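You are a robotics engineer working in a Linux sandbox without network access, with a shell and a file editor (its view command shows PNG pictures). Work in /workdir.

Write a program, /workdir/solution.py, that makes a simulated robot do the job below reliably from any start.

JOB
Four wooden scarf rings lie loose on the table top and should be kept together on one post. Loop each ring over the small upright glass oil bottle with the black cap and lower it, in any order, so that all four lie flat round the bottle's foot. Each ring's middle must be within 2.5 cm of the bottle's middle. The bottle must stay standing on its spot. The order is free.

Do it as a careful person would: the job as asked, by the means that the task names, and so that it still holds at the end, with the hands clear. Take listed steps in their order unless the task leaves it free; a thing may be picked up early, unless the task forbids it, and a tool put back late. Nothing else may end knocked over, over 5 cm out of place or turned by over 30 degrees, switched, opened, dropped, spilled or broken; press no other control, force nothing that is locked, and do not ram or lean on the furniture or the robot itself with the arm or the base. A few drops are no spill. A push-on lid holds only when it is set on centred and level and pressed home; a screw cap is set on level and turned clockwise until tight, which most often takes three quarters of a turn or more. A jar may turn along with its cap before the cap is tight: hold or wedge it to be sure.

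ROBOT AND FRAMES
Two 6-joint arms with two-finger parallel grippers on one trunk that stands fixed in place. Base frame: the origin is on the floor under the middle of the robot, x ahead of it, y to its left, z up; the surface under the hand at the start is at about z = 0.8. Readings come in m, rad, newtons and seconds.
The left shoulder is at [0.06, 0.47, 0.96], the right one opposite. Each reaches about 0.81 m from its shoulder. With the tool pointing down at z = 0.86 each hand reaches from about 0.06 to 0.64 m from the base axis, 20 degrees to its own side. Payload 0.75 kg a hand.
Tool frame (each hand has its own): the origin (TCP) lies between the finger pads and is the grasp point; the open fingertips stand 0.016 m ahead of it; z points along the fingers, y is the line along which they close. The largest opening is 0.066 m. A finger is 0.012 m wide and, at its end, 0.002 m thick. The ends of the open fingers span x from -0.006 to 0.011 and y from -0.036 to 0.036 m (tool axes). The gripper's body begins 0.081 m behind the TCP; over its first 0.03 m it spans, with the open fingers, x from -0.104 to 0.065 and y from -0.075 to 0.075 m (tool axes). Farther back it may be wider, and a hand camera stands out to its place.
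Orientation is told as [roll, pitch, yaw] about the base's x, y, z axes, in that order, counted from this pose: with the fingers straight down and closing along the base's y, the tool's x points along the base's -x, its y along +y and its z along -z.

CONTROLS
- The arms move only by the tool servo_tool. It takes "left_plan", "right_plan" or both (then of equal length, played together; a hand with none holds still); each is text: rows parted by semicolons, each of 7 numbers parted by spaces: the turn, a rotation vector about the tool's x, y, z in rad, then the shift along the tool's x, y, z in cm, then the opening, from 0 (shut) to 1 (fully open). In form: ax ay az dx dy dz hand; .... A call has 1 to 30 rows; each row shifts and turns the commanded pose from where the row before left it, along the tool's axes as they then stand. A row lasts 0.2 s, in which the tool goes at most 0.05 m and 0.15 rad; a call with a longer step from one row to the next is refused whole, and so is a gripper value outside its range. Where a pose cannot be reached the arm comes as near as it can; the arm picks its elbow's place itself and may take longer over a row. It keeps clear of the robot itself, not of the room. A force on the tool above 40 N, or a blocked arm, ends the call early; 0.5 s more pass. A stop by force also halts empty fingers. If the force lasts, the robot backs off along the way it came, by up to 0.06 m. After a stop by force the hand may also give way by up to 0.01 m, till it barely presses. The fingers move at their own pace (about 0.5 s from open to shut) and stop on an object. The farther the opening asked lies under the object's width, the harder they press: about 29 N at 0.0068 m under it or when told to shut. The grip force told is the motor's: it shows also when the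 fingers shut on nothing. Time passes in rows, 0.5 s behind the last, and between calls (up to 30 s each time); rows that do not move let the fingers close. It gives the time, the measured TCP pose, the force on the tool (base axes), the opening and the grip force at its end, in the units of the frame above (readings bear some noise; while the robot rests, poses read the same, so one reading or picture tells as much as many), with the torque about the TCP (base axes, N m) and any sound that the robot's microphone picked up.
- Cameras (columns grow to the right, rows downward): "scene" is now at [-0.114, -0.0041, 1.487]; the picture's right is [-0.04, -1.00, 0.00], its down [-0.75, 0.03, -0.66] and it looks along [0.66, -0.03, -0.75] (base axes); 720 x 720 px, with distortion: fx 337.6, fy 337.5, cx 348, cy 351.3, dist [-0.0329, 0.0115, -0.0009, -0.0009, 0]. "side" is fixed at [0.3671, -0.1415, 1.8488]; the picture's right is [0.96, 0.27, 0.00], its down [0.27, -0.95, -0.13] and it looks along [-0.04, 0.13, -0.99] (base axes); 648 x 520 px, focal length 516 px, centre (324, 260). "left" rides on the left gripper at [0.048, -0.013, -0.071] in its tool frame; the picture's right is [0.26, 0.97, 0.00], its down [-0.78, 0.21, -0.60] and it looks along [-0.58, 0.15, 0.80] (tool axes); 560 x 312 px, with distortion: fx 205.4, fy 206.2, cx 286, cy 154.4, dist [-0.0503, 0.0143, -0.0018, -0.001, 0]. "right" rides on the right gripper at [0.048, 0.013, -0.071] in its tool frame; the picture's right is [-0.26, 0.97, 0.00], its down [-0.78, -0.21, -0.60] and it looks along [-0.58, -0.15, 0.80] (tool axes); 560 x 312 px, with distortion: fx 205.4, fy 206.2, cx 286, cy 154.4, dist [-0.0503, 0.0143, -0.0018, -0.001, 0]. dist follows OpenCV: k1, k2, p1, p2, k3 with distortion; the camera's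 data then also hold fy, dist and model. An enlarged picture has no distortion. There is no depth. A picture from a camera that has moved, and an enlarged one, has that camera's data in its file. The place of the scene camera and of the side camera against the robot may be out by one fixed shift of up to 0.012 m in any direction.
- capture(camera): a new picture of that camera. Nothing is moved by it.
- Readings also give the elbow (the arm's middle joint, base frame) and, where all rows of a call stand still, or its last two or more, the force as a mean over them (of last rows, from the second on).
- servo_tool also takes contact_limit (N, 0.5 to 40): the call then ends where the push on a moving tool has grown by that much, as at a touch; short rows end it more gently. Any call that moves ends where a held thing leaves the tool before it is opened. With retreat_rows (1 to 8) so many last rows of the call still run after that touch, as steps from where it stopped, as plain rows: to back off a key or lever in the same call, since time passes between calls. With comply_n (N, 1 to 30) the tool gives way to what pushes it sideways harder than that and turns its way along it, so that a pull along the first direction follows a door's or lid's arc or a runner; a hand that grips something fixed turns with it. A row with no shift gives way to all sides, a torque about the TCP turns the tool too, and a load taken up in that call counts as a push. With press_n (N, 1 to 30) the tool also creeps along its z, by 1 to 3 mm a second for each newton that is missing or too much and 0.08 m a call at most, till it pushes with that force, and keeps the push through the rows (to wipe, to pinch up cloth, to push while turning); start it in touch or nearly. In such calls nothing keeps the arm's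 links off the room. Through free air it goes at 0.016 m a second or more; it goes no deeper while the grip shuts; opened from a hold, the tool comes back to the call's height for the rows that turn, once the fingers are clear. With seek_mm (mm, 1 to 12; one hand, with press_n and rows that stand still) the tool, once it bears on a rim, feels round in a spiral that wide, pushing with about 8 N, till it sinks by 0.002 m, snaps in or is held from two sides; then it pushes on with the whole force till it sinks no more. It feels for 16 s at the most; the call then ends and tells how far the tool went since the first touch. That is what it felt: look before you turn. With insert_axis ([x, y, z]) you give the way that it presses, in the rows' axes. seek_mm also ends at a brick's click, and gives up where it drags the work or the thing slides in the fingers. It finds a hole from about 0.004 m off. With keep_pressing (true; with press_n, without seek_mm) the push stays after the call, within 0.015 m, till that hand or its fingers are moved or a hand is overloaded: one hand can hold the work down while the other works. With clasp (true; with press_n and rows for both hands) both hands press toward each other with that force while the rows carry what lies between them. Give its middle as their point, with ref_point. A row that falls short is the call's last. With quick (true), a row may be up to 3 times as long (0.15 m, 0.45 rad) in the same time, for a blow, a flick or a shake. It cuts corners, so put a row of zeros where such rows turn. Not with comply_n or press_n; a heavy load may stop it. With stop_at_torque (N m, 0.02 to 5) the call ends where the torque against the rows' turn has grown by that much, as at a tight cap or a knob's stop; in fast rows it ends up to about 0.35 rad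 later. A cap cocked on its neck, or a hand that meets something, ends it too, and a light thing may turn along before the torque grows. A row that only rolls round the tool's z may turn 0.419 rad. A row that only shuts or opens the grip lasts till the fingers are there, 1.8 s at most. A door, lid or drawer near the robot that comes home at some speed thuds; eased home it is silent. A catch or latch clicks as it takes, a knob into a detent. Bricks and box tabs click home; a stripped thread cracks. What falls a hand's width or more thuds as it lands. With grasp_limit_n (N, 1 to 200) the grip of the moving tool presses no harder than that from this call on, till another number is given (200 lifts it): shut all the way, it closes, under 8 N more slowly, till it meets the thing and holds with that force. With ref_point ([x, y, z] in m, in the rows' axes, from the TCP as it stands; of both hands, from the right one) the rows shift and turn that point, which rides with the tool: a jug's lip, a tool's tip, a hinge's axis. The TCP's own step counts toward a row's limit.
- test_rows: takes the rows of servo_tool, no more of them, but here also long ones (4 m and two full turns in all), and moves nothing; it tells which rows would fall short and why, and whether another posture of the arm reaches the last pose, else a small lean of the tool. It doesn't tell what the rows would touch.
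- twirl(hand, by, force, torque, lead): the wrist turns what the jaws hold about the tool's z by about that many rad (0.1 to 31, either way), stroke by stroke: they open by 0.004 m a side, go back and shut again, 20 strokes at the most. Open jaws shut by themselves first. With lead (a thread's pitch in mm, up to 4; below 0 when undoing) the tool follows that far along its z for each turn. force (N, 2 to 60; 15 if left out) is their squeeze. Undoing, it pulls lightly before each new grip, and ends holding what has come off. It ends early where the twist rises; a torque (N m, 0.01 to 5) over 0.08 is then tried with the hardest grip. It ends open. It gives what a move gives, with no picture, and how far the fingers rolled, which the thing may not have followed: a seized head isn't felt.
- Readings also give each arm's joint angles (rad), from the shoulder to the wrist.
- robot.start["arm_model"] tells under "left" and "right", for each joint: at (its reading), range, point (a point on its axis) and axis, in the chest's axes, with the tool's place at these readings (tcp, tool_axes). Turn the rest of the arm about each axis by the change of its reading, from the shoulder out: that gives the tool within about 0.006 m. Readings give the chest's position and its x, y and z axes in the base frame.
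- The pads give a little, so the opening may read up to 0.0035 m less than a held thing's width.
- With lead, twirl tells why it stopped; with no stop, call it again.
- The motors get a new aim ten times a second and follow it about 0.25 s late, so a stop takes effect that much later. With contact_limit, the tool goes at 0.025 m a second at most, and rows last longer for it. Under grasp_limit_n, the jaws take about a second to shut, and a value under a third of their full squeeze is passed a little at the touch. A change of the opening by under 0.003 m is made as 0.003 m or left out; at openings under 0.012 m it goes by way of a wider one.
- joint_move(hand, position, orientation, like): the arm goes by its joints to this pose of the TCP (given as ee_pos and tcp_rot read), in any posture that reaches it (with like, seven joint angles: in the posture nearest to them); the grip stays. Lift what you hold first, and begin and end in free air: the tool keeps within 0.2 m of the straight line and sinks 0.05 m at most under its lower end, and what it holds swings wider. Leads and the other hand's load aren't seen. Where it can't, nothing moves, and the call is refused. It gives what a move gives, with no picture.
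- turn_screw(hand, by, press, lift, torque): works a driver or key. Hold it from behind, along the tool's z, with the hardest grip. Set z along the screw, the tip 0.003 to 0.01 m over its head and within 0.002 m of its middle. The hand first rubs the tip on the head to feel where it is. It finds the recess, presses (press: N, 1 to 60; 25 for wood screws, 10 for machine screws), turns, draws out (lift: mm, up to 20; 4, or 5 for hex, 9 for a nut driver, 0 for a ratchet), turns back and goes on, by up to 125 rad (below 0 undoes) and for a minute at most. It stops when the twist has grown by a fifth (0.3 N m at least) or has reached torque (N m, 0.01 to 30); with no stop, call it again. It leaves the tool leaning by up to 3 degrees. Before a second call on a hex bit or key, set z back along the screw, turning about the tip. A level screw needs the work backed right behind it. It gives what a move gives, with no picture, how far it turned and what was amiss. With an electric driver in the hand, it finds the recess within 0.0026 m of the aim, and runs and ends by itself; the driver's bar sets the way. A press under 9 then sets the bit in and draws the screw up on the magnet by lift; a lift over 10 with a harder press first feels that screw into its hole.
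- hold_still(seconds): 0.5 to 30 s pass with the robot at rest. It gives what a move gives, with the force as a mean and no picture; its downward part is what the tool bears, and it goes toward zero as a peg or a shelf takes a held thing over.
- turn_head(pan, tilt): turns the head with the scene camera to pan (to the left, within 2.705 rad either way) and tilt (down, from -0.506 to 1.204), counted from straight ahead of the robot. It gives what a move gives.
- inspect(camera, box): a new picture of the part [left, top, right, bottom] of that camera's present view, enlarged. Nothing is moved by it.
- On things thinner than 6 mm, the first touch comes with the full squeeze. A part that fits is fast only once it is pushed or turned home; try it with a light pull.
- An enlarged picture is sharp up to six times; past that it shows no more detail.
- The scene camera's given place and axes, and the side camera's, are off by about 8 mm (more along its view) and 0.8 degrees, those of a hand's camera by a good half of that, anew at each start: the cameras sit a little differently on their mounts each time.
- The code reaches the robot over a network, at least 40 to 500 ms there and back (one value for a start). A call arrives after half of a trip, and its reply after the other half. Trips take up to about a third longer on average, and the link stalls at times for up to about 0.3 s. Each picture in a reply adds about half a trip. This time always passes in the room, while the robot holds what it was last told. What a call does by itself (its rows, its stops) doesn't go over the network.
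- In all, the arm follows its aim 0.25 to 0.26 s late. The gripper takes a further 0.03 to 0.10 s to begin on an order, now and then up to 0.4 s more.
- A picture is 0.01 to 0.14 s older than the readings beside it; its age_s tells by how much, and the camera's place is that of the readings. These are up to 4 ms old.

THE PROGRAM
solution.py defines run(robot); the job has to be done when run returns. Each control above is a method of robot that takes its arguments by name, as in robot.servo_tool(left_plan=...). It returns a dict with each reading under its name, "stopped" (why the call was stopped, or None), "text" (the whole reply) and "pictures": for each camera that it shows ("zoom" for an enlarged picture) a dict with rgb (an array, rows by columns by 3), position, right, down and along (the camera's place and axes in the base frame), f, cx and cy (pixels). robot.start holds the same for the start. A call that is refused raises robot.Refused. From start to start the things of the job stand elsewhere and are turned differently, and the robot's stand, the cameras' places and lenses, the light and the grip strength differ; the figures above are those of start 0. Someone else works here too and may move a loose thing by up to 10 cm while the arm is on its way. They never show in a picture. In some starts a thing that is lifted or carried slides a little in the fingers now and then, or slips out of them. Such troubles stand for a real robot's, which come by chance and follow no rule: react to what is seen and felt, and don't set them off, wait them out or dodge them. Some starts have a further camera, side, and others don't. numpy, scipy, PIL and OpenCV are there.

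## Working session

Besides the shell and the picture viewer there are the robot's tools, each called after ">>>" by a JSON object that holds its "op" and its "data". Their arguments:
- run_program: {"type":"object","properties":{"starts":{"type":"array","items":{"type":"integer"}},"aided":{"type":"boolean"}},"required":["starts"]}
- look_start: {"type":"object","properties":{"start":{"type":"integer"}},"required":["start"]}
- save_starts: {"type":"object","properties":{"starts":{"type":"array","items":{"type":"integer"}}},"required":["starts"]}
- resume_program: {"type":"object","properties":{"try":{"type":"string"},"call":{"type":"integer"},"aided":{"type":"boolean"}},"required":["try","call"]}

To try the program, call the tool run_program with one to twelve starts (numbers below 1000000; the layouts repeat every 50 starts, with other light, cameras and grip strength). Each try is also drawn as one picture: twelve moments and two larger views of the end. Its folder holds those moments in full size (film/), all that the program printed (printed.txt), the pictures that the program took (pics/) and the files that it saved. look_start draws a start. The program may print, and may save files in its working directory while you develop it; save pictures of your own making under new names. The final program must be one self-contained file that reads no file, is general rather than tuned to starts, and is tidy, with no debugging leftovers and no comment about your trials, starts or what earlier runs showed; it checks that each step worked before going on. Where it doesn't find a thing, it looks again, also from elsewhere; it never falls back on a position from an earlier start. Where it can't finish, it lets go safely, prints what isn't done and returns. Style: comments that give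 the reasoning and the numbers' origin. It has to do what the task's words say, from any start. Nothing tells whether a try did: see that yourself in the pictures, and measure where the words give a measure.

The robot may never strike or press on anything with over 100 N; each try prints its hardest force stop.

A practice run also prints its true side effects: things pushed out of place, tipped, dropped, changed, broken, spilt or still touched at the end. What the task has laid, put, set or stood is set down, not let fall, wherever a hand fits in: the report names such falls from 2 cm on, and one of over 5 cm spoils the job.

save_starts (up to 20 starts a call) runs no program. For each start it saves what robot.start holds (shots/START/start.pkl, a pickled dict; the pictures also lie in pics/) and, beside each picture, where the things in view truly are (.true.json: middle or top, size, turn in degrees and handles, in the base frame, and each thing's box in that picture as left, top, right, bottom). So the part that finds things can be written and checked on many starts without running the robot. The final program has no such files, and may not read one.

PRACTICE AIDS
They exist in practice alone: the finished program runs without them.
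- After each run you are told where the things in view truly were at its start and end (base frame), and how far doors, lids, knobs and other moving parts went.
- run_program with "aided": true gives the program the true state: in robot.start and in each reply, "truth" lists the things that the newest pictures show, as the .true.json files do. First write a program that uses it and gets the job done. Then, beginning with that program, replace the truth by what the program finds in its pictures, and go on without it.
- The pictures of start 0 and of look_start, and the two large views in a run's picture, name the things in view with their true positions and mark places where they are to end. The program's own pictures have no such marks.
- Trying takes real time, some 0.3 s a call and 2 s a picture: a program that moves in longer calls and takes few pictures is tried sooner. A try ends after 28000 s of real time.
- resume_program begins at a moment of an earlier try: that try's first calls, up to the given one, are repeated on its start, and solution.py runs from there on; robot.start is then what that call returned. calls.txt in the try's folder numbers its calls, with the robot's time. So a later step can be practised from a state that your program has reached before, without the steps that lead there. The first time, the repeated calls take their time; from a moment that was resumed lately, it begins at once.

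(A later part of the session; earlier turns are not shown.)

```bash
cd /workdir; sed -n 800,1180p dev/main.py; cat dev/rec.py dev/inj_drop.py dev/plan.py
```

```text
def hand_clearance(tip, axes, foot):
    points = (foot + np.outer([0.02, 0.045, 0.07], UP) - tip) @ axes + TIP
    return min(np.linalg.norm(points - np.clip(points, *box), axis=1).min() for box in HAND_BOXES) - BOTTLE_R


def comfort(arm, tip, axes, raised_elbow=0.2):
    """The joints' least margin with the hand on the table and raised over it; below 0 it won't do.

    Near a straight elbow or wrist, small steps of the hand take large steps of the joints and come
    out crooked. So the elbow stays bent by 0.55 rad wherever the hand must be exact.
    """
    margins = []
    for z, elbow in ((TABLE_Z, 0.55), (CARRY_Z, raised_elbow)):
        joints, reached = arm.posture(at_height(tip, z), axes)
        if not reached:
            return -1.0
        to_limits = np.abs(joints[:, None] - arm.limits).min()
        margins += [(joints[2] - elbow) / 2, joints[4] - 0.1, to_limits]
    return min(margins)


def plan_place(arms, foot):
    """For each arm that reaches the bottle, the tool axes to do so with, from its own shoulder's side."""
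    plans = {}
    for leans in PLACE_LEANS:
        for arm in arms:
            towards = unit(level(foot - arm.shoulder))
            for axes in (arm.leaning(towards, lean) for lean in leans):
                if comfort(arm, foot - RING_FLAT * towards, axes, 0.55) > 0:
                    plans.setdefault(arm, axes)
        if plans:
            break
    return plans


def rise(arm):
    if arm.tip[2] < CARRY_Z - 0.012:
        arm.move(at_height(arm.tip, CARRY_Z))


def park(arm):
    """Go straight ahead of the shoulder: clear of the things, the other arm and the head's view."""
    spot = arm.shoulder + [0.32, 0.0, 0.07]
    if np.linalg.norm(arm.tip - spot) > 0.03:
        rise(arm)
        arm.move(spot, arm.leaning(heading(0.0), PICK_LEAN), PICK_OPENING, pace=0.04, far=True)


def release(arm, opening):
    """Open, and draw the fingers out along their own length, so that they don't drag the ring."""
    arm.grip(opening)
    arm.move(arm.tip - 0.03 * arm.axes[:, 2], pace=0.01)
    rise(arm)


# ------------------------------------------------------------------ the job

AREA = (np.array([0.45, 0.0, TABLE_Z]), 300, 540)  # all that the hands reach: middle, half widths in mm
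ROUNDS = 4 * RINGS                                 # a ring may need to be handed on, and to be tried again


class Job:
    def __init__(self, robot):
        self.robot, self.head = robot, Head(robot)
        self.arms = [Arm(robot, name) for name in ("left", "right")]
        self.foot, self.loose = None, []          # the bottle and the loose rings, as last surveyed
        self.spot = None                          # where the bottle stood at first
        self.tracks, self.tracked_at = {}, None   # each arm's track, and the foot that they were made for
        self.stacked = 0                          # how many rings are seen round the bottle
        self.top_offset, self.top_tilt = np.zeros(3), 0.0  # and how the uppermost of them lies
        self.held = None
        self.failed = []                          # the arm, ring and direction of each round that failed

    # ---- looking

    def sweep(self, camera, height_doubt, tilt_doubt):
        """Add what one camera shows to the survey. Things are small from afar, so enlarge to be sure."""
        whole = camera.look()
        if self.foot is None:
            doubt = doubt_of(0.02, height_doubt, tilt_doubt, tilt_doubt)
            for spot in bottle_spots(whole, *AREA):
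                fit = find_bottle(camera.zoom(spot + 0.04 * UP, 0.08), spot, 30, doubt)
                if fit.good(BOTTLE_MATCH, 0.5):
                    self.foot = fit.origin
                    break
        doubt = doubt_of(0.01, height_doubt, 0.05, 0.2)
        for ring in find_rings(whole, AREA[0] + TUBE_R * UP, *AREA[1:], 2 * RINGS, doubt):
            if 0.15 < ring.match < 0.7 and self.is_loose(ring):
                closer = find_rings(camera.zoom(ring.origin, 0.08), ring.origin, 10, 10, 1, doubt)
                ring = max(closer + [ring], key=Fit.merit)
            if ring.good(0.5, 0.5) and self.is_loose(ring) and all(gap(ring.origin, old) > 0.015 for old in self.loose):
                self.loose.append(ring.origin)

    def is_loose(self, ring):
        """Round the bottle a ring's middle is 7 mm from its axis at most; beside it, 47 mm at least."""
        return self.foot is None or gap(ring.origin, self.foot) > 0.03

    def survey(self):
        """Find the bottle and the loose rings. While something is missing, look again from elsewhere."""
        self.foot, self.loose = None, []

        def enough():
            return self.foot is not None and (self.loose or self.stacked >= RINGS)

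        for pan in (0.0, 0.4, -0.4):
            self.robot.turn_head(pan=pan, tilt=0.85)
            self.sweep(self.head, 0.001, 0.01)
            if enough():
                return
        for arm in self.arms:
            over_table = np.array([0.3, 0.15 * arm.side, TABLE_Z + 0.28])
            arm.move(over_table, arm.leaning(heading(-0.6 * arm.side), 0.4), pace=0.04, far=True)
            self.sweep(arm, 0.005, 0.04)
            park(arm)
            if enough():
                return

    @staticmethod
    def stand_off(arm, foot, axes, back, aside, height):
        """Go to a view of the bottle, given from the place where the fingers let go of a ring."""
        tip = foot - (RING_FLAT + back) * unit(level(axes[:, 2])) + aside * axes[:, 0]
        arm.move(at_height(tip, TABLE_Z + height), axes, pace=0.04, far=True)

    def drop_track(self, arm):
        del self.tracks[arm]
        self.tracked_at = None

    def examine(self, arm):
        """Look at bottle and stack from close by and from the side; tells whether the bottle still stands there."""
        track = self.tracks[arm]
        self.stand_off(arm, track.foot, track.axes, 0.05, -0.01, 0.125)
        view = arm.zoom(track.foot + np.outer([0.0, CAP_Z[0]], UP), 0.045)
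        bottle = track.update(view)
        if not bottle.good(BOTTLE_MATCH, 0.4):
            self.drop_track(arm)
            return False
        top = find_top_ring(view, bottle.origin)
        self.stacked, self.top_offset = 0, np.zeros(3)
        if top.good(0.5, 0.3):
            middle = (top.origin - bottle.origin) @ bottle.axes
            self.stacked = round((middle[2] + TUBE_R) / (2 * TUBE_R))
            self.top_offset, self.top_tilt = level(top.origin - bottle.origin), tilt(bottle.axes.T @ top.axes)
        return True

    def locate(self, arm, axes):
        """Start an arm's track with the hand empty, from two views that show the bottle's whole length."""
        skew = arm.skew
        for back, aside in ((0.10, 0.005), (0.12, -0.035), (0.12, 0.045)):
            self.stand_off(arm, self.foot, axes, back, aside, 0.18)
            view = arm.zoom(self.foot + 0.04 * UP, 0.11)
            fit = find_bottle(view, self.foot, 70, doubt_of(0.02, 0.01, 0.03, 0.06))
            if fit.good(BOTTLE_MATCH, 0.5):
                self.tracks[arm] = BottleTrack(arm, axes, fit)
                if self.examine(arm):
                    return
            arm.skew = skew

    def locate_all(self):
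        self.tracks = {}
        for arm, axes in plan_place(self.arms, self.foot).items():
            self.locate(arm, axes)
            park(arm)
            if arm in self.tracks:
                # Bring the survey to the mean of where the hands see the bottle.
                shift = level(self.tracks[arm].foot - self.foot) / len(self.tracks)
                self.head.bias, self.foot, self.spot = self.head.bias + shift, self.foot + shift, self.spot + shift
                self.loose = [ring + shift for ring in self.loose]
        if not self.tracks:
            raise Setback("no hand sees the bottle from close by")
        self.tracked_at = self.foot

    # ---- choosing

    def plan_pick(self, arm, loose_ring, centre, directions):
        """The merit and the best of these directions, from the gripped spot to the ring's middle.

        The weights put first that the fingers have the spot to themselves (2 cm from other rings),
        then that the hand keeps off the bottle (3.5 cm is plenty), then that this arm, ring and
        direction have not failed before, and last that the joints are at ease.
        """
        towards = unit(level(centre - arm.shoulder))
        neighbours = [ring for ring in self.loose if ring is not loose_ring] + [self.foot]
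        failed = [(gap(ring, loose_ring) < 0.02, way) for by, ring, way in self.failed if by is arm]
        options = []
        for inward in directions:
            axes, tube = arm.leaning(inward, PICK_LEAN), centre - RING_FLAT * inward
            room = min(hand_clearance(tube + above * UP, axes, self.foot) for above in (0, 0.02, 0.04, 0.06))
            ease = comfort(arm, tube, axes) if room > 0.003 else -1.0
            if ease > 0:
                crowding = max(0.0, 0.02 - min(abs(gap(tube, other) - RING_R) for other in neighbours))
                in_vain = sum(0.2 + same_ring * (0.5 if inward @ way > 0.8 else 0.2) for same_ring, way in failed)
                merit = 20 * min(room, 0.035) - 80 * crowding - in_vain + min(ease, 0.2) + 0.2 * inward @ towards
                options.append((merit, inward))
        return max(options, key=lambda option: option[0], default=(None, None))

    def choose(self):
        """The arm, ring and direction to go on with. An arm that can't reach the bottle comes last."""
        options = []
        for arm in self.arms:
            for ring in self.loose:
                merit, inward = self.plan_pick(arm, ring, ring, RING_FLATS)
                if inward is not None:
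                    options.append((merit - gap(ring, arm.shoulder) - (arm not in self.tracks), arm, ring, inward))
        return max(options, key=lambda option: option[0])[1:] if options else None

    # ---- handling

    def pick(self, arm, loose_ring, inward):
        """Pinch the ring by the middle of a straight piece, where it can't twist in the grip, and lift it."""
        arm.move(at_height(loose_ring - RING_FLAT * inward, CARRY_Z), arm.leaning(inward, PICK_LEAN), PICK_OPENING,
                 pace=0.04, far=True)
        rings = find_rings(arm.look(), loose_ring, 45, 45, 2, doubt_of(0.02, 0.02, 0.08, 0.2))
        rings = [ring for ring in rings if ring.good(0.6, 0.4) and self.is_loose(ring)]
        if not rings:
            raise Setback("the ring is not where it was seen")
        ring = min(rings, key=lambda ring: gap(ring.origin, loose_ring))
        inward = self.plan_pick(arm, loose_ring, ring.origin, unit(level(RING_FLATS @ ring.axes.T)))[1]
        if inward is None:
            raise Setback("the ring cannot be reached from here")
        # Come down in steps, looking after each. At 9 mm the fingers are still clear of the tube;
        # they go on from there only when they are within 3 mm of straddling it evenly.
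        for height in (0.06, 0.025, 0.009, 0.009, 0.009, None):
            flats = RING_FLATS @ ring.axes.T
            flat = flats[(flats @ inward).argmax()]
            inward = unit(level(flat))
            axes, tube = arm.leaning(inward, PICK_LEAN), ring.origin - RING_FLAT * flat
            off = (tube - arm.tip) @ axes
            if off[2] < 0.014 and np.hypot(*off[:2]) < 0.003:
                break
            if height is None:
                raise Setback("the fingers do not come to rest over the ring")
            arm.move(tube - axes[:, 2] * min(height, 0.025) + UP * max(height - 0.025, 0), axes, pace=0.02)
            view = arm.look()
            guess = Fit(ring.origin, ring.axes, doubt_of(0.01, 0.01, 0.05, 0.2))
            ring = fit_ring(view, view.wood(ring.origin), guess)
            if not ring.good(0.6, 0.3):
                raise Setback("the ring is no longer under the hand")
            if tilt(ring.axes) < np.radians(8):  # more than the hand's reading errs: it leans on something
                arm.trim(ring)
        # The tube is so thin that the fingers must reach right down to the table to hold it well.
        arm.move(tube, axes, pace=0.004)
        arm.touch()
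        arm.grip(0.0)
        if not arm.holds():
            release(arm, PICK_OPENING)
            raise Setback("the fingers did not shut on the ring")
        self.held = Held(arm, ring)
        self.held.lift()
        self.held.look()

    def place(self, arm):
        """Lower the ring over the bottle, and let go with it resting on the table or on the stack."""
        held, track = self.held, self.tracks[arm]
        axes = track.axes
        track.resume()
        # Of two counts of the rings below, the larger is safe: at worst the ring is let go 7 mm high.
        stack = 2 * TUBE_R * min(max(self.stacked, RINGS - len(self.loose)), RINGS - 1)

        def aim(height):
            # The inner finger takes up some of the hole on the hand's side, so keep 1.5 mm toward the
            # hand. A ring a centimetre off the one below tips off it, so end part way toward that one.
            toward_top = 0.4 * self.top_offset if height < stack + 0.01 else 0.0
            return track.foot - 0.0015 * unit(level(axes[:, 2])) + toward_top + height * UP

        held.move(at_height(track.foot, CARRY_Z), axes, pace=0.03, far=True)
        track.update(held.look())
        # Stop over the cap, at the neck, at the body and just over the stack. Go on from each only
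        # within 3.5 mm of the aim, which is half of what the hole allows.
        for height in (BOTTLE_H + 0.008, CAP_Z[0] - 0.002, max(0.035, stack + 0.02), stack + 0.009):
            for _ in range(4):
                stopped = held.move(aim(height), axes, pace=0.012)
                bottle = track.update(held.look())
                if stopped:
                    raise Setback("the hand met something over the stack")
                if bottle.match < BOTTLE_MATCH and bottle.seen > 0.25:
                    self.drop_track(arm)
                    raise Setback("the bottle is not where it was seen")
                if tilt(axes @ held.turned) > np.radians(22):  # that takes 4 of the hole's 14 mm of play
                    raise Setback("the ring hangs askew in the fingers")
                if gap(held.pose()[0], aim(height)) < 0.0035:
                    break
            else:
                raise Setback("the ring does not come to rest in line with the bottle")
        held.move(aim(stack), axes, pace=0.005)
        release(arm, RELEASE_OPENING)
        self.examine(arm)

    def set_down(self, arm):
        """Lay the ring on a free spot that both hands reach, for a new grip or for the other hand."""
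        options = []
        for spot in (np.array([x, y, TABLE_Z]) for x in (0.31, 0.36, 0.41) for y in np.linspace(-0.2, 0.2, 9)):
            inward = unit(level(spot - arm.shoulder))
            axes, tube = arm.leaning(inward, PICK_LEAN), spot - RING_FLAT * inward
            # Rings 11 cm apart leave room for the fingers between them; the bottle gets 2 cm more,
            # and 4 cm from the hand. Among such spots, one near the middle is best.
            room = min([0.11, gap(spot, self.foot) - 0.02, hand_clearance(tube, axes, self.foot) + 0.07]
                       + [gap(spot, ring) for ring in self.loose])
            options.append((room - 0.1 * abs(spot[1]) - (comfort(arm, tube, axes) <= 0), spot, axes))
        _, spot, axes = max(options, key=lambda option: option[0])
        self.held.lift()
        self.held.move(at_height(spot, CARRY_Z), axes, pace=0.03, far=True)
        # The readings' height may be a centimetre out, so the last bit is done by feel.
        self.held.move(spot + 0.012 * UP, axes, pace=0.015)
        arm.touch()
        release(arm, PICK_OPENING)

    def clear_hands(self):
        for arm in self.arms:
            if arm.holds():
                self.set_down(arm)
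            park(arm)

    # ---- the whole

    def fault(self):
        """What the last looks show to be amiss, or None."""
        if self.foot is None:
            return "the bottle is not seen standing on the table"
        if self.loose:
            return f"{len(self.loose)} of the rings still lie loose"
        if self.stacked < RINGS:
            return f"only {self.stacked} rings are seen round the bottle, and no other on the table"
        # With one side a tube's width too high, a ring is tilted by 7 degrees.
        if self.top_tilt > np.radians(7) or np.linalg.norm(self.top_offset) > TOLERANCE:
            return "the top ring does not lie flat round the bottle's foot"
        if gap(self.foot, self.spot) > TOLERANCE:
            return "the bottle is no longer on its spot"
        return None

    def advance(self):
        """Take one ring a step farther; tells whether there is any such step left."""
        if self.foot is None:
            return False
        if self.spot is None:
            self.spot = self.foot
        if self.tracked_at is None or gap(self.foot, self.tracked_at) > 0.01:
            self.locate_all()
        if not self.loose:
            for arm, track in list(self.tracks.items()):
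                if self.fault():  # that rests on one picture: look again, from each side, before believing it
                    track.resume()
                    self.examine(arm)
                    park(arm)
            return False
        choice = self.choose()
        if choice is None:
            return False
        arm, ring, inward = choice
        try:
            self.pick(arm, ring, inward)
            if arm in self.tracks:  # if not, the next round sets the ring down for the other hand
                self.place(arm)
        except Setback:
            self.failed.append(choice)
            raise
        return True

    def work(self):
        for rounds_left in range(ROUNDS, -1, -1):
            try:
                self.clear_hands()
                self.survey()
                if not rounds_left or not self.advance():
                    break
            except (Setback, self.robot.Refused) as setback:
                print(f"Starting afresh: {setback}")


def run(robot):
    job = Job(robot)
    job.work()
    fault = job.fault()
    print(f"Not done: {fault}." if fault else "Done: the four rings lie flat round the foot of the standing bottle.")


# ---- development only: recorder ----
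import pickle as _pickle, traceback as _tb
_LOG = []


class _Recorder:
    def __init__(self, robot):
        self._r = robot
        self.start = robot.start
        self.Refused = robot.Refused
        self.last = robot.start

    def __getattr__(self, name):
        f = getattr(self._r, name)

        def call(**kw):
            r = f(**kw)
            if 'clock' in r:
                self.last = r
            _LOG.append(dict(kind='call', name=name, kw=kw, r=r))
            return r
        return call


def _wrap(owner, name):
    def deco(g):
        f = owner[name] if isinstance(owner, dict) else getattr(owner, name)
        h = lambda *a, **k: g(f, *a, **k)
        if isinstance(owner, dict):
            owner[name] = h
        else:
            setattr(owner, name, h)
    return deco


def _mm(v):
    return (np.asarray(v) * 1000).round(1)


@_wrap(Arm, 'view')
def _(f, self, picture):
    v = f(self, picture)
    if picture is not self.lens:
        _LOG.append(dict(kind='view', h=self.name, pic=picture, eye=v.eye, axes=v.axes, tcp=self.tcp, tool=self.axes,
                         read_axes=self.read_axes, opening=self.opening, mount=self.mount, hidden=v.hidden, clock=self.robot.last['clock']))
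        print('    view', sum(l['kind'] == 'view' for l in _LOG) - 1)
    return v


@_wrap(Arm, 'move')
def _(f, self, tip, axes=None, *a, **kw):
    t = np.array(tip)
    R = self.axes if axes is None else axes
    s = f(self, tip, axes, *a, **kw)
    r = self.robot.last
    print(f"   {r['clock']:6.1f} {self.name} to {t.round(4)} err {_mm(self.tip - t)} "
          f"{np.degrees(turn_vector(self.axes @ R.T)).round(1)} q {self.joints.round(2)} F {r[self.name + '_wrist_force']} w {self.opening} {(s or '')[:90]}")
    return s


@_wrap(Arm, 'touch')
def _(f, self):
    t, F = self.tip, self.robot.last[self.name + '_wrist_force']
    f(self)
    print('  touch', _mm((self.tip - t) @ self.axes), F, self.robot.last[self.name + '_wrist_force'], self.robot.last['clock'])


@_wrap(Arm, 'grip')
def _(f, self, opening):
    t = self.tip
    f(self, opening)
    print('  grip', opening, self.opening, _mm((self.tip - t) @ self.axes), self.robot.last[self.name + '_wrist_force'])


_FITS = []
@_wrap(globals(), 'fit_ring')
def _(f, *a):
    r = f(*a)
    _FITS.append(Fit(r.origin, r.axes, None, r.match, r.seen))
    return r


@_wrap(Held, 'look')
def _(f, self):
    del _FITS[:]
    c, a = self.pose()
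    try:
        return f(self)
    finally:
        if _FITS:
            fit = max(_FITS, key=Fit.merit)
            print('  held', self.arm.opening, _mm(self.offset), _mm((fit.origin - c) @ self.arm.axes), np.degrees(turn_vector(a.T @ fit.axes)).round(1), round(fit.match, 2), round(fit.seen, 2))


@_wrap(BottleTrack, 'update')
def _(f, self, view):
    fit = f(self, view)
    print('  bottle', self.foot.round(4), round(fit.match, 2), round(fit.seen, 2), 'ring off', _mm(_JOB[0].held.pose()[0] - self.foot) if self.arm.holds() else '')
    return fit


@_wrap(globals(), 'find_top_ring')
def _(f, view, foot):
    top = f(view, foot)
    print('  top', _mm(top.origin - foot), np.degrees(tilt(top.axes)).round(1), round(top.match, 2), round(top.seen, 2))
    return top


@_wrap(globals(), 'find_bottle')
def _(f, *a):
    fit = f(*a)
    print('  found', fit.origin.round(4), round(fit.match, 2), round(fit.seen, 2), np.degrees(turn_vector(fit.axes)).round(1))
    return fit


@_wrap(globals(), 'find_rings')
def _(f, *a):
    rings = f(*a)
    print('  rings', '; '.join(f"{r.origin.round(4)} t{np.degrees(tilt(r.axes)):.0f} m{r.match:.2f} s{r.seen:.2f}" for r in rings))
    return rings


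@_wrap(Arm, 'trim')
def _(f, self, fit):
    f(self, fit)
    print('  ring', fit.origin.round(4), round(fit.match, 2), round(fit.seen, 2))


@_wrap(Job, 'survey')
def _(f, self):
    f(self)
    print('  survey', None if self.foot is None else self.foot.round(4), [r.round(3).tolist() for r in self.loose], 'stacked', self.stacked, _mm(self.top_offset), round(np.degrees(self.top_tilt), 1))


@_wrap(Job, 'pick')
def _(f, self, arm, ring, inward):
    print(' == ring', ring.round(3), arm.name, arm in self.tracks, round(np.degrees(np.arctan2(inward[1], inward[0]))))
    f(self, arm, ring, inward)


_JOB = []
@_wrap(Job, 'work')
def _(f, self):
    _JOB.append(self)
    f(self)


_run0 = run
def run(robot):
    np.set_printoptions(suppress=True, linewidth=200)
    import builtins, io
    _out = io.StringIO(); _p = builtins.print
    def quiet(*a, **k):
        _p(*a, **k, file=_out)
        if str(a[0])[:1] != ' ':
            _p(*a, **k)
    globals()['print'] = quiet
    try:
        _run0(_Recorder(robot))
    except Exception:
        print(_tb.format_exc())
    _pickle.dump(dict(start=robot.start, log=_LOG), open('log.pkl', 'wb'))
    open('full.txt', 'w').write(_out.getvalue())


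def _slip(arm):
    arm.asked_opening = 0.016; arm.send([STILL] * 3); arm.asked_opening = 0.0; arm.send([STILL] * 3)

def _truth(job, tag):
    r = job.robot.capture(camera='scene')
    print(tag, [(t['centre'], t['tilt']) for t in r.get('truth') or [] if 'ring' in t['name'] or 'bottle' in t['name']])

_K = [0]
@_wrap(Job, 'place')
def _(f, self, arm):
    _K[0] += 1
    kind = _PLAN.get(_K[0])
    held, track = self.held, self.tracks[arm]
    inward = unit(level(track.axes[:, 2]))
    if kind == 'lift':
        _slip(arm)
    elif kind in ('cap', 'offcap', 'beside'):
        track.resume()
        off = dict(cap=0.0, offcap=0.02, beside=0.045)[kind]
        held.move(at_height(track.foot - off * inward, CARRY_Z), track.axes, pace=0.03, far=True)
        held.move(track.foot - off * inward + 0.095 * UP, track.axes)
        _slip(arm)
    elif kind == 'lean':
        track.resume()
        held.move(at_height(track.foot - 0.053 * inward, CARRY_Z), track.axes, pace=0.03, far=True)
        held.move(track.foot - 0.053 * inward + (0.007 * self.stacked + 0.002) * UP, track.axes, pace=0.012)
        release(arm, 0.014); arm.grip(0.0)
    elif kind in ('onto', 'onto2'):
        others = [r for r in self.loose if gap(r, held.pose()[0]) > 0.04]
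        other = min(others, key=lambda r: gap(r, arm.shoulder))
        inward = unit(level(other - arm.shoulder)); axes = arm.leaning(inward, PICK_LEAN)
        spot = other - dict(onto=0.035, onto2=0.015)[kind] * inward
        held.move(at_height(spot, CARRY_Z), axes, pace=0.03, far=True)
        held.move(at_height(spot, 0.815), axes, pace=0.012)
        release(arm, 0.014); arm.grip(0.0)
    if kind:
        _truth(self, 'INJECTED ' + kind)
        held.look()
    f(self, arm)

@_wrap(Job, 'work')
def _(f, self):
    f(self)
    _truth(self, 'END')

_PLAN = {1: 'lift', 2: 'onto', 5: 'lean', 7: 'cap'}
```

```bash
cd /workdir; ls runs/021_start39; cat runs/021_start39/printed.txt; grep -nE "==|survey|top|INJECT|afresh|END|rings" runs/021_start39/full.txt | cut -c1-260
```

```text
calls.txt
film
film.png
full.txt
log.pkl
pics
printed.txt
solution.py
INJECTED lift [([0.443, 0.169, 0.803], 0), ([0.405, -0.274, 0.803], 0), ([0.409, -0.116, 0.803], 0), ([0.316, 0.315, 0.803], 0), ([0.475, 0.07, 0.84], 0)]
Starting afresh: the ring slipped out of the fingers
INJECTED onto [([0.443, 0.169, 0.803], 0), ([0.384, -0.139, 0.808], 9), ([0.409, -0.116, 0.803], 0), ([0.316, 0.315, 0.803], 0), ([0.475, 0.07, 0.84], 0)]
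Starting afresh: the ring slipped out of the fingers
Starting afresh: the hand met something over the stack
INJECTED lean [([0.475, 0.07, 0.803], 0), ([0.289, -0.02, 0.808], 9), ([0.311, 0.003, 0.803], 0), ([0.437, 0.106, 0.807], 8), ([0.475, 0.07, 0.84], 0)]
Starting afresh: the ring slipped out of the fingers
INJECTED cap [([0.476, 0.07, 0.803], 0), ([0.304, -0.006, 0.803], 0), ([0.479, 0.067, 0.817], 1), ([0.474, 0.071, 0.81], 0), ([0.475, 0.07, 0.84], 0)]
Starting afresh: the ring slipped out of the fingers
Starting afresh: the hand met something over the stack
END [([0.476, 0.07, 0.803], 0), ([0.475, 0.07, 0.824], 0), ([0.479, 0.068, 0.817], 0), ([0.474, 0.071, 0.81], 0)]
Not done: only 2 rings are seen round the bottle, and no other on the table.
4:  rings [ 0.3927 -0.2799  0.8034] t2 m0.22 s1.00; [0.3116 0.3071 0.8034] t0 m0.25 s1.00; [0.4371 0.1636 0.8035] t1 m0.17 s1.00; [ 0.3989 -0.1218  0.8034] t2 m0.19 s1.00; [ 0.597  -0.449   0.8035] t0 m0.00 s1.00; [ 0.715  -0.449   0.8035] t0 m0.00 s1.00; [ 0.
5:  rings [ 0.3943 -0.2787  0.8036] t0 m0.98 s1.00
6:  rings [0.3123 0.3085 0.8038] t2 m0.90 s1.00
7:  rings [0.4382 0.1651 0.8037] t1 m0.94 s1.00
8:  rings [ 0.4003 -0.1212  0.8036] t1 m0.96 s1.00
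9:  survey [0.4709 0.0651 0.8002] [[0.394, -0.279, 0.804], [0.312, 0.308, 0.804], [0.438, 0.165, 0.804], [0.4, -0.121, 0.804]] stacked 0 [0. 0. 0.] 0.0
16:  top [ 2.4 -4.3 11.9] 0.8 0.18 0.69
24:  top [-2.3  0.  23.7] 0.9 0.17 0.69
26: == ring [0.319 0.316 0.804] left True -45
29:  rings [0.3189 0.3087 0.8057] t2 m0.97 s1.00; [0.3612 0.2744 0.806 ] t0 m0.13 s0.79
45:INJECTED lift [([0.443, 0.169, 0.803], 0), ([0.405, -0.274, 0.803], 0), ([0.409, -0.116, 0.803], 0), ([0.316, 0.315, 0.803], 0), ([0.475, 0.07, 0.84], 0)]
46:Starting afresh: the ring slipped out of the fingers
49:  rings [ 0.3997 -0.2721  0.8034] t2 m0.26 s1.00; [0.3191 0.3191 0.8034] t1 m0.15 s1.00; [0.4438 0.1707 0.8034] t1 m0.23 s1.00; [ 0.4058 -0.1148  0.8034] t2 m0.20 s1.00; [ 0.605  -0.442   0.8035] t0 m0.00 s1.00; [ 0.5263 -0.447   0.8035] t0 m0.00 s1.00; [ 0
50:  rings [ 0.4011 -0.2714  0.8036] t0 m0.97 s1.00
51:  rings [0.3197 0.3206 0.8038] t2 m0.89 s1.00
52:  rings [0.4451 0.1724 0.8037] t1 m0.94 s1.00
53:  rings [ 0.4072 -0.1139  0.8036] t1 m0.96 s1.00
54:  survey [0.4778 0.0724 0.8002] [[0.401, -0.271, 0.804], [0.32, 0.321, 0.804], [0.445, 0.172, 0.804], [0.407, -0.114, 0.804]] stacked 0 [0. 0. 0.] 0.0
55: == ring [ 0.401 -0.271  0.804] right True 45
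58:  rings [ 0.4021 -0.2734  0.8023] t1 m0.90 s1.00; [ 0.3646 -0.2344  0.8055] t0 m0.26 s0.33
80:INJECTED onto [([0.443, 0.169, 0.803], 0), ([0.384, -0.139, 0.808], 9), ([0.409, -0.116, 0.803], 0), ([0.316, 0.315, 0.803], 0), ([0.475, 0.07, 0.84], 0)]
81:Starting afresh: the ring slipped out of the fingers
84:  rings [0.3191 0.3191 0.8034] t1 m0.22 s1.00; [0.4442 0.1703 0.8034] t1 m0.19 s1.00; [ 0.3832 -0.1371  0.8035] t2 m0.03 s1.00; [ 0.4054 -0.1152  0.8035] t1 m0.18 s1.00; [ 0.605  -0.441   0.8035] t0 m0.00 s1.00; [ 0.644  -0.441   0.8035] t0 m0.00 s1.00; [ 0
85:  rings [0.3197 0.3206 0.8038] t2 m0.88 s1.00
86:  rings [0.4451 0.1724 0.8037] t1 m0.94 s1.00
87:  rings [ 0.4072 -0.1139  0.8037] t1 m0.81 s1.00
88:  survey [0.478  0.0725 0.8002] [[0.32, 0.321, 0.804], [0.445, 0.172, 0.804], [0.407, -0.114, 0.804]] stacked 0 [0. 0. 0.] 0.0
89: == ring [0.445 0.172 0.804] left True -45
92:  rings [0.4397 0.1702 0.8042] t2 m0.92 s1.00; [0.469  0.1266 0.8077] t1 m0.16 s0.62
135:  top [-0.6  0.6  3.4] 0.3 0.97 0.75
138:  rings [0.3191 0.3192 0.8035] t1 m0.14 s1.00; [ 0.3834 -0.1372  0.8035] t1 m0.04 s1.00; [ 0.4052 -0.1152  0.8035] t1 m0.18 s1.00; [0.4778 0.0689 0.8035] t0 m0.12 s1.00; [ 0.605  -0.441   0.8035] t0 m0.00 s1.00; [ 0.721  -0.442   0.8035] t0 m0.00 s1.00; [ 
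139:  rings [ 0.4071 -0.1139  0.8037] t1 m0.81 s1.00
140:  survey [0.4781 0.0724 0.8002] [[0.407, -0.114, 0.804]] stacked 1 [-0.6  0.6  0. ] 0.4
141: == ring [ 0.407 -0.114  0.804] right True 45
144:  rings [ 0.3836 -0.1373  0.8064] t5 m0.80 s1.00; [ 0.4083 -0.1142  0.8027] t2 m0.80 s1.00
164:    156.4 right to [0.4599 0.0481 0.8906] err [ 1.5  1.3 23.2] [-0.4 -0.4 -0.2] q [ 0.91  0.92  0.6  -0.03  1.24  1.54] F [-16.4, -22.0, -6.9] w 0.0062 stopped in row 3 (right hand): the force on the tool passed its limit at 40 N (the reading
168:Starting afresh: the hand met something over the stack
178:  rings [0.3191 0.319  0.8034] t1 m0.16 s1.00; [ 0.2896 -0.0187  0.8035] t1 m0.03 s1.00; [0.3106 0.0036 0.8035] t1 m0.05 s1.00; [0.478  0.0688 0.8035] t0 m0.12 s1.00; [ 0.603  -0.442   0.8035] t0 m0.00 s1.00; [ 0.722  -0.442   0.8035] t0 m0.00 s1.00; [ 0.6
179:  rings [0.3197 0.3206 0.8038] t2 m0.88 s1.00
180:  survey [0.4781 0.0724 0.8002] [[0.32, 0.321, 0.804]] stacked 1 [-0.6  0.6  0. ] 0.4
181: == ring [0.32  0.321 0.804] left True 15
184:  rings [0.3145 0.3181 0.8028] t1 m0.93 s1.00; [0.3673 0.3107 0.8053] t0 m0.15 s0.65
206:INJECTED lean [([0.475, 0.07, 0.803], 0), ([0.289, -0.02, 0.808], 9), ([0.311, 0.003, 0.803], 0), ([0.437, 0.106, 0.807], 8), ([0.475, 0.07, 0.84], 0)]
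207:Starting afresh: the ring slipped out of the fingers
210:  rings [0.4404 0.107  0.8035] t3 m0.23 s1.00; [ 0.2895 -0.0189  0.8035] t1 m0.06 s1.00; [0.3105 0.0037 0.8035] t1 m0.02 s1.00; [0.4788 0.0691 0.8035] t0 m0.06 s1.00; [ 0.604  -0.441   0.8035] t0 m0.00 s1.00; [ 0.722  -0.442   0.8035] t0 m0.00 s1.00; [ 0.6
211:  rings [0.4406 0.109  0.8038] t7 m0.81 s1.00
212:  survey [0.4784 0.0724 0.8001] [[0.441, 0.109, 0.804]] stacked 1 [-0.6  0.6  0. ] 0.4
213: == ring [0.441 0.109 0.804] left True -45
216:  rings [0.4379 0.109  0.8082] t4 m0.82 s1.00; [0.4777 0.074  0.8044] t3 m0.52 s0.98
259:  top [-1.4  1.3 10.2] 0.2 0.94 0.77
262:  rings [ 0.2895 -0.0188  0.8035] t0 m0.04 s1.00; [0.4797 0.0696 0.8035] t1 m0.09 s1.00; [0.3104 0.0038 0.8035] t1 m0.08 s1.00; [ 0.604  -0.442   0.8035] t0 m0.00 s1.00; [ 0.5233 -0.447   0.8035] t0 m0.00 s1.00; [ 0.647  -0.442   0.8035] t0 m0.00 s1.00; [ 
263:  rings [ 0.2875 -0.0229  0.8035] t1 m0.14 s1.00; [ 0.3086 -0.0006  0.8035] t1 m0.19 s1.00; [0.4761 0.0645 0.8035] t0 m0.09 s1.00; [ 0.595  -0.4441  0.8035] t0 m0.00 s1.00; [ 0.675  -0.444   0.8035] t0 m0.00 s1.00; [ 0.716  -0.442   0.8035] t0 m0.00 s1.00;
264:  rings [0.3088 0.0014 0.8036] t1 m0.80 s1.00
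265:  survey [0.4776 0.0721 0.8003] [[0.309, 0.001, 0.804]] stacked 2 [-1.4  1.3  0. ] 0.4
266: == ring [0.309 0.001 0.804] left True -75
269:  rings [0.3129 0.0097 0.8041] t1 m0.71 s1.00; [ 0.2917 -0.0149  0.8042] t6 m0.76 s0.71
287:INJECTED cap [([0.476, 0.07, 0.803], 0), ([0.304, -0.006, 0.803], 0), ([0.479, 0.067, 0.817], 1), ([0.474, 0.071, 0.81], 0), ([0.475, 0.07, 0.84], 0)]
288:Starting afresh: the ring slipped out of the fingers
292:  rings [ 0.3021 -0.0048  0.8034] t1 m0.21 s1.00; [0.4855 0.0712 0.8035] t1 m0.11 s1.00; [ 0.604  -0.442   0.8035] t0 m0.00 s1.00; [ 0.525  -0.442   0.8035] t0 m0.00 s1.00; [ 0.721  -0.442   0.8035] t0 m0.00 s1.00; [ 0.649  -0.441   0.8035] t0 m0.00 s1.00;
293:  rings [ 0.3032 -0.0038  0.8037] t1 m0.94 s1.00
294:  survey [0.478  0.0724 0.8002] [[0.303, -0.004, 0.804]] stacked 2 [-1.4  1.3  0. ] 0.4
295: == ring [ 0.303 -0.004  0.804] right True 75
298:  rings [ 0.3052 -0.0076  0.8029] t1 m0.92 s1.00; [0.2813 0.04   0.805 ] t0 m0.19 s0.48
318:    317.1 right to [0.4592 0.0469 0.8937] err [ 1.1 -0.7  2.3] [-0.2 -0.1 -0.1] q [ 0.91  0.89  0.71 -0.02  1.15  1.54] F [-3.8, -4.8, -2.0] w 0.0059 stopped in row 6 (right hand): the force on the tool passed its limit at 40 N (the reading
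322:Starting afresh: the hand met something over the stack
332:  rings [ 0.4078 -0.0459  0.8035] t1 m0.17 s1.00; [0.4858 0.071  0.8035] t1 m0.12 s1.00; [ 0.604  -0.441   0.8035] t0 m0.00 s1.00; [ 0.722  -0.442   0.8035] t0 m0.00 s1.00; [ 0.646  -0.441   0.8035] t0 m0.00 s1.00; [ 0.523  -0.442   0.8035] t0 m0.00 s1.00;
333:  rings [ 0.409  -0.0452  0.8037] t1 m0.95 s1.00
334:  survey [0.478  0.0724 0.8002] [[0.409, -0.045, 0.804]] stacked 2 [-1.4  1.3  0. ] 0.4
335: == ring [ 0.409 -0.045  0.804] right True 45
338:  rings [ 0.4102 -0.0483  0.8039] t0 m0.92 s1.00; [ 0.3744 -0.0882  0.8025] t0 m0.10 s1.00
381:  top [ 2.9 -1.8 17.6] 3.5 0.67 0.71
384:  rings [0.4927 0.0707 0.8035] t0 m0.10 s1.00; [ 0.604  -0.442   0.8035] t0 m0.00 s1.00; [ 0.521  -0.442   0.8035] t0 m0.00 s1.00; [ 0.645  -0.441   0.8035] t0 m0.00 s1.00; [ 0.722  -0.443   0.8035] t0 m0.00 s1.00; [ 0.684  -0.442   0.8035] t0 m0.00 s1.00;
385:  rings [0.494  0.065  0.8036] t0 m0.12 s1.00; [ 0.5952 -0.4447  0.8035] t0 m0.00 s1.00; [ 0.675  -0.443   0.8035] t0 m0.00 s1.00; [ 0.713  -0.442   0.8035] t0 m0.00 s1.00; [ 0.516  -0.445   0.8035] t0 m0.00 s1.00; [ 0.4891 -0.4474  0.8035] t0 m0.00 s1.00;
386:  rings [0.4917 0.0771 0.8035] t0 m0.11 s1.00; [ 0.688  -0.441   0.8035] t0 m0.00 s1.00; [ 0.524  -0.441   0.8035] t0 m0.00 s1.00; [ 0.734  -0.441   0.8035] t0 m0.00 s1.00; [0.5076 0.1306 0.8035] t0 m0.09 s1.00; [ 0.708  -0.442   0.8035] t0 m0.00 s1.00; [ 
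389:  rings [0.4777 0.0737 0.8111] t3 m0.35 s1.00; [0.5016 0.1242 0.8032] t0 m0.08 s1.00; [0.4649 0.1257 0.8044] t0 m0.10 s1.00; [0.5218 0.1126 0.8035] t0 m0.10 s1.00; [0.4999 0.0215 0.8042] t0 m0.14 s0.75; [0.4876 0.1265 0.8042] t0 m0.08 s1.00
393:  rings [ 0.644  -0.446   0.8035] t0 m0.00 s0.90; [ 0.6902 -0.4956  0.8044] t0 m0.00 s0.81; [ 0.664  -0.469   0.8035] t0 m0.00 s0.88; [ 0.704  -0.52    0.8035] t0 m0.00 s0.85; [ 0.561  -0.534   0.8035] t0 m0.00 s0.88; [ 0.552  -0.511   0.8035] t0 m0.00 s0.
395:  survey [0.478  0.0724 0.8002] [] stacked 3 [ 2.9 -1.8  0. ] 3.5
399:  top [ 1.4  0.5 20. ] 4.8 0.72 0.6
404:  top [ 4.6 -1.2 13.8] 5.9 0.73 0.67
406:END [([0.476, 0.07, 0.803], 0), ([0.475, 0.07, 0.824], 0), ([0.479, 0.068, 0.817], 0), ([0.474, 0.071, 0.81], 0)]
407:Not done: only 2 rings are seen round the bottle, and no other on the table.
```

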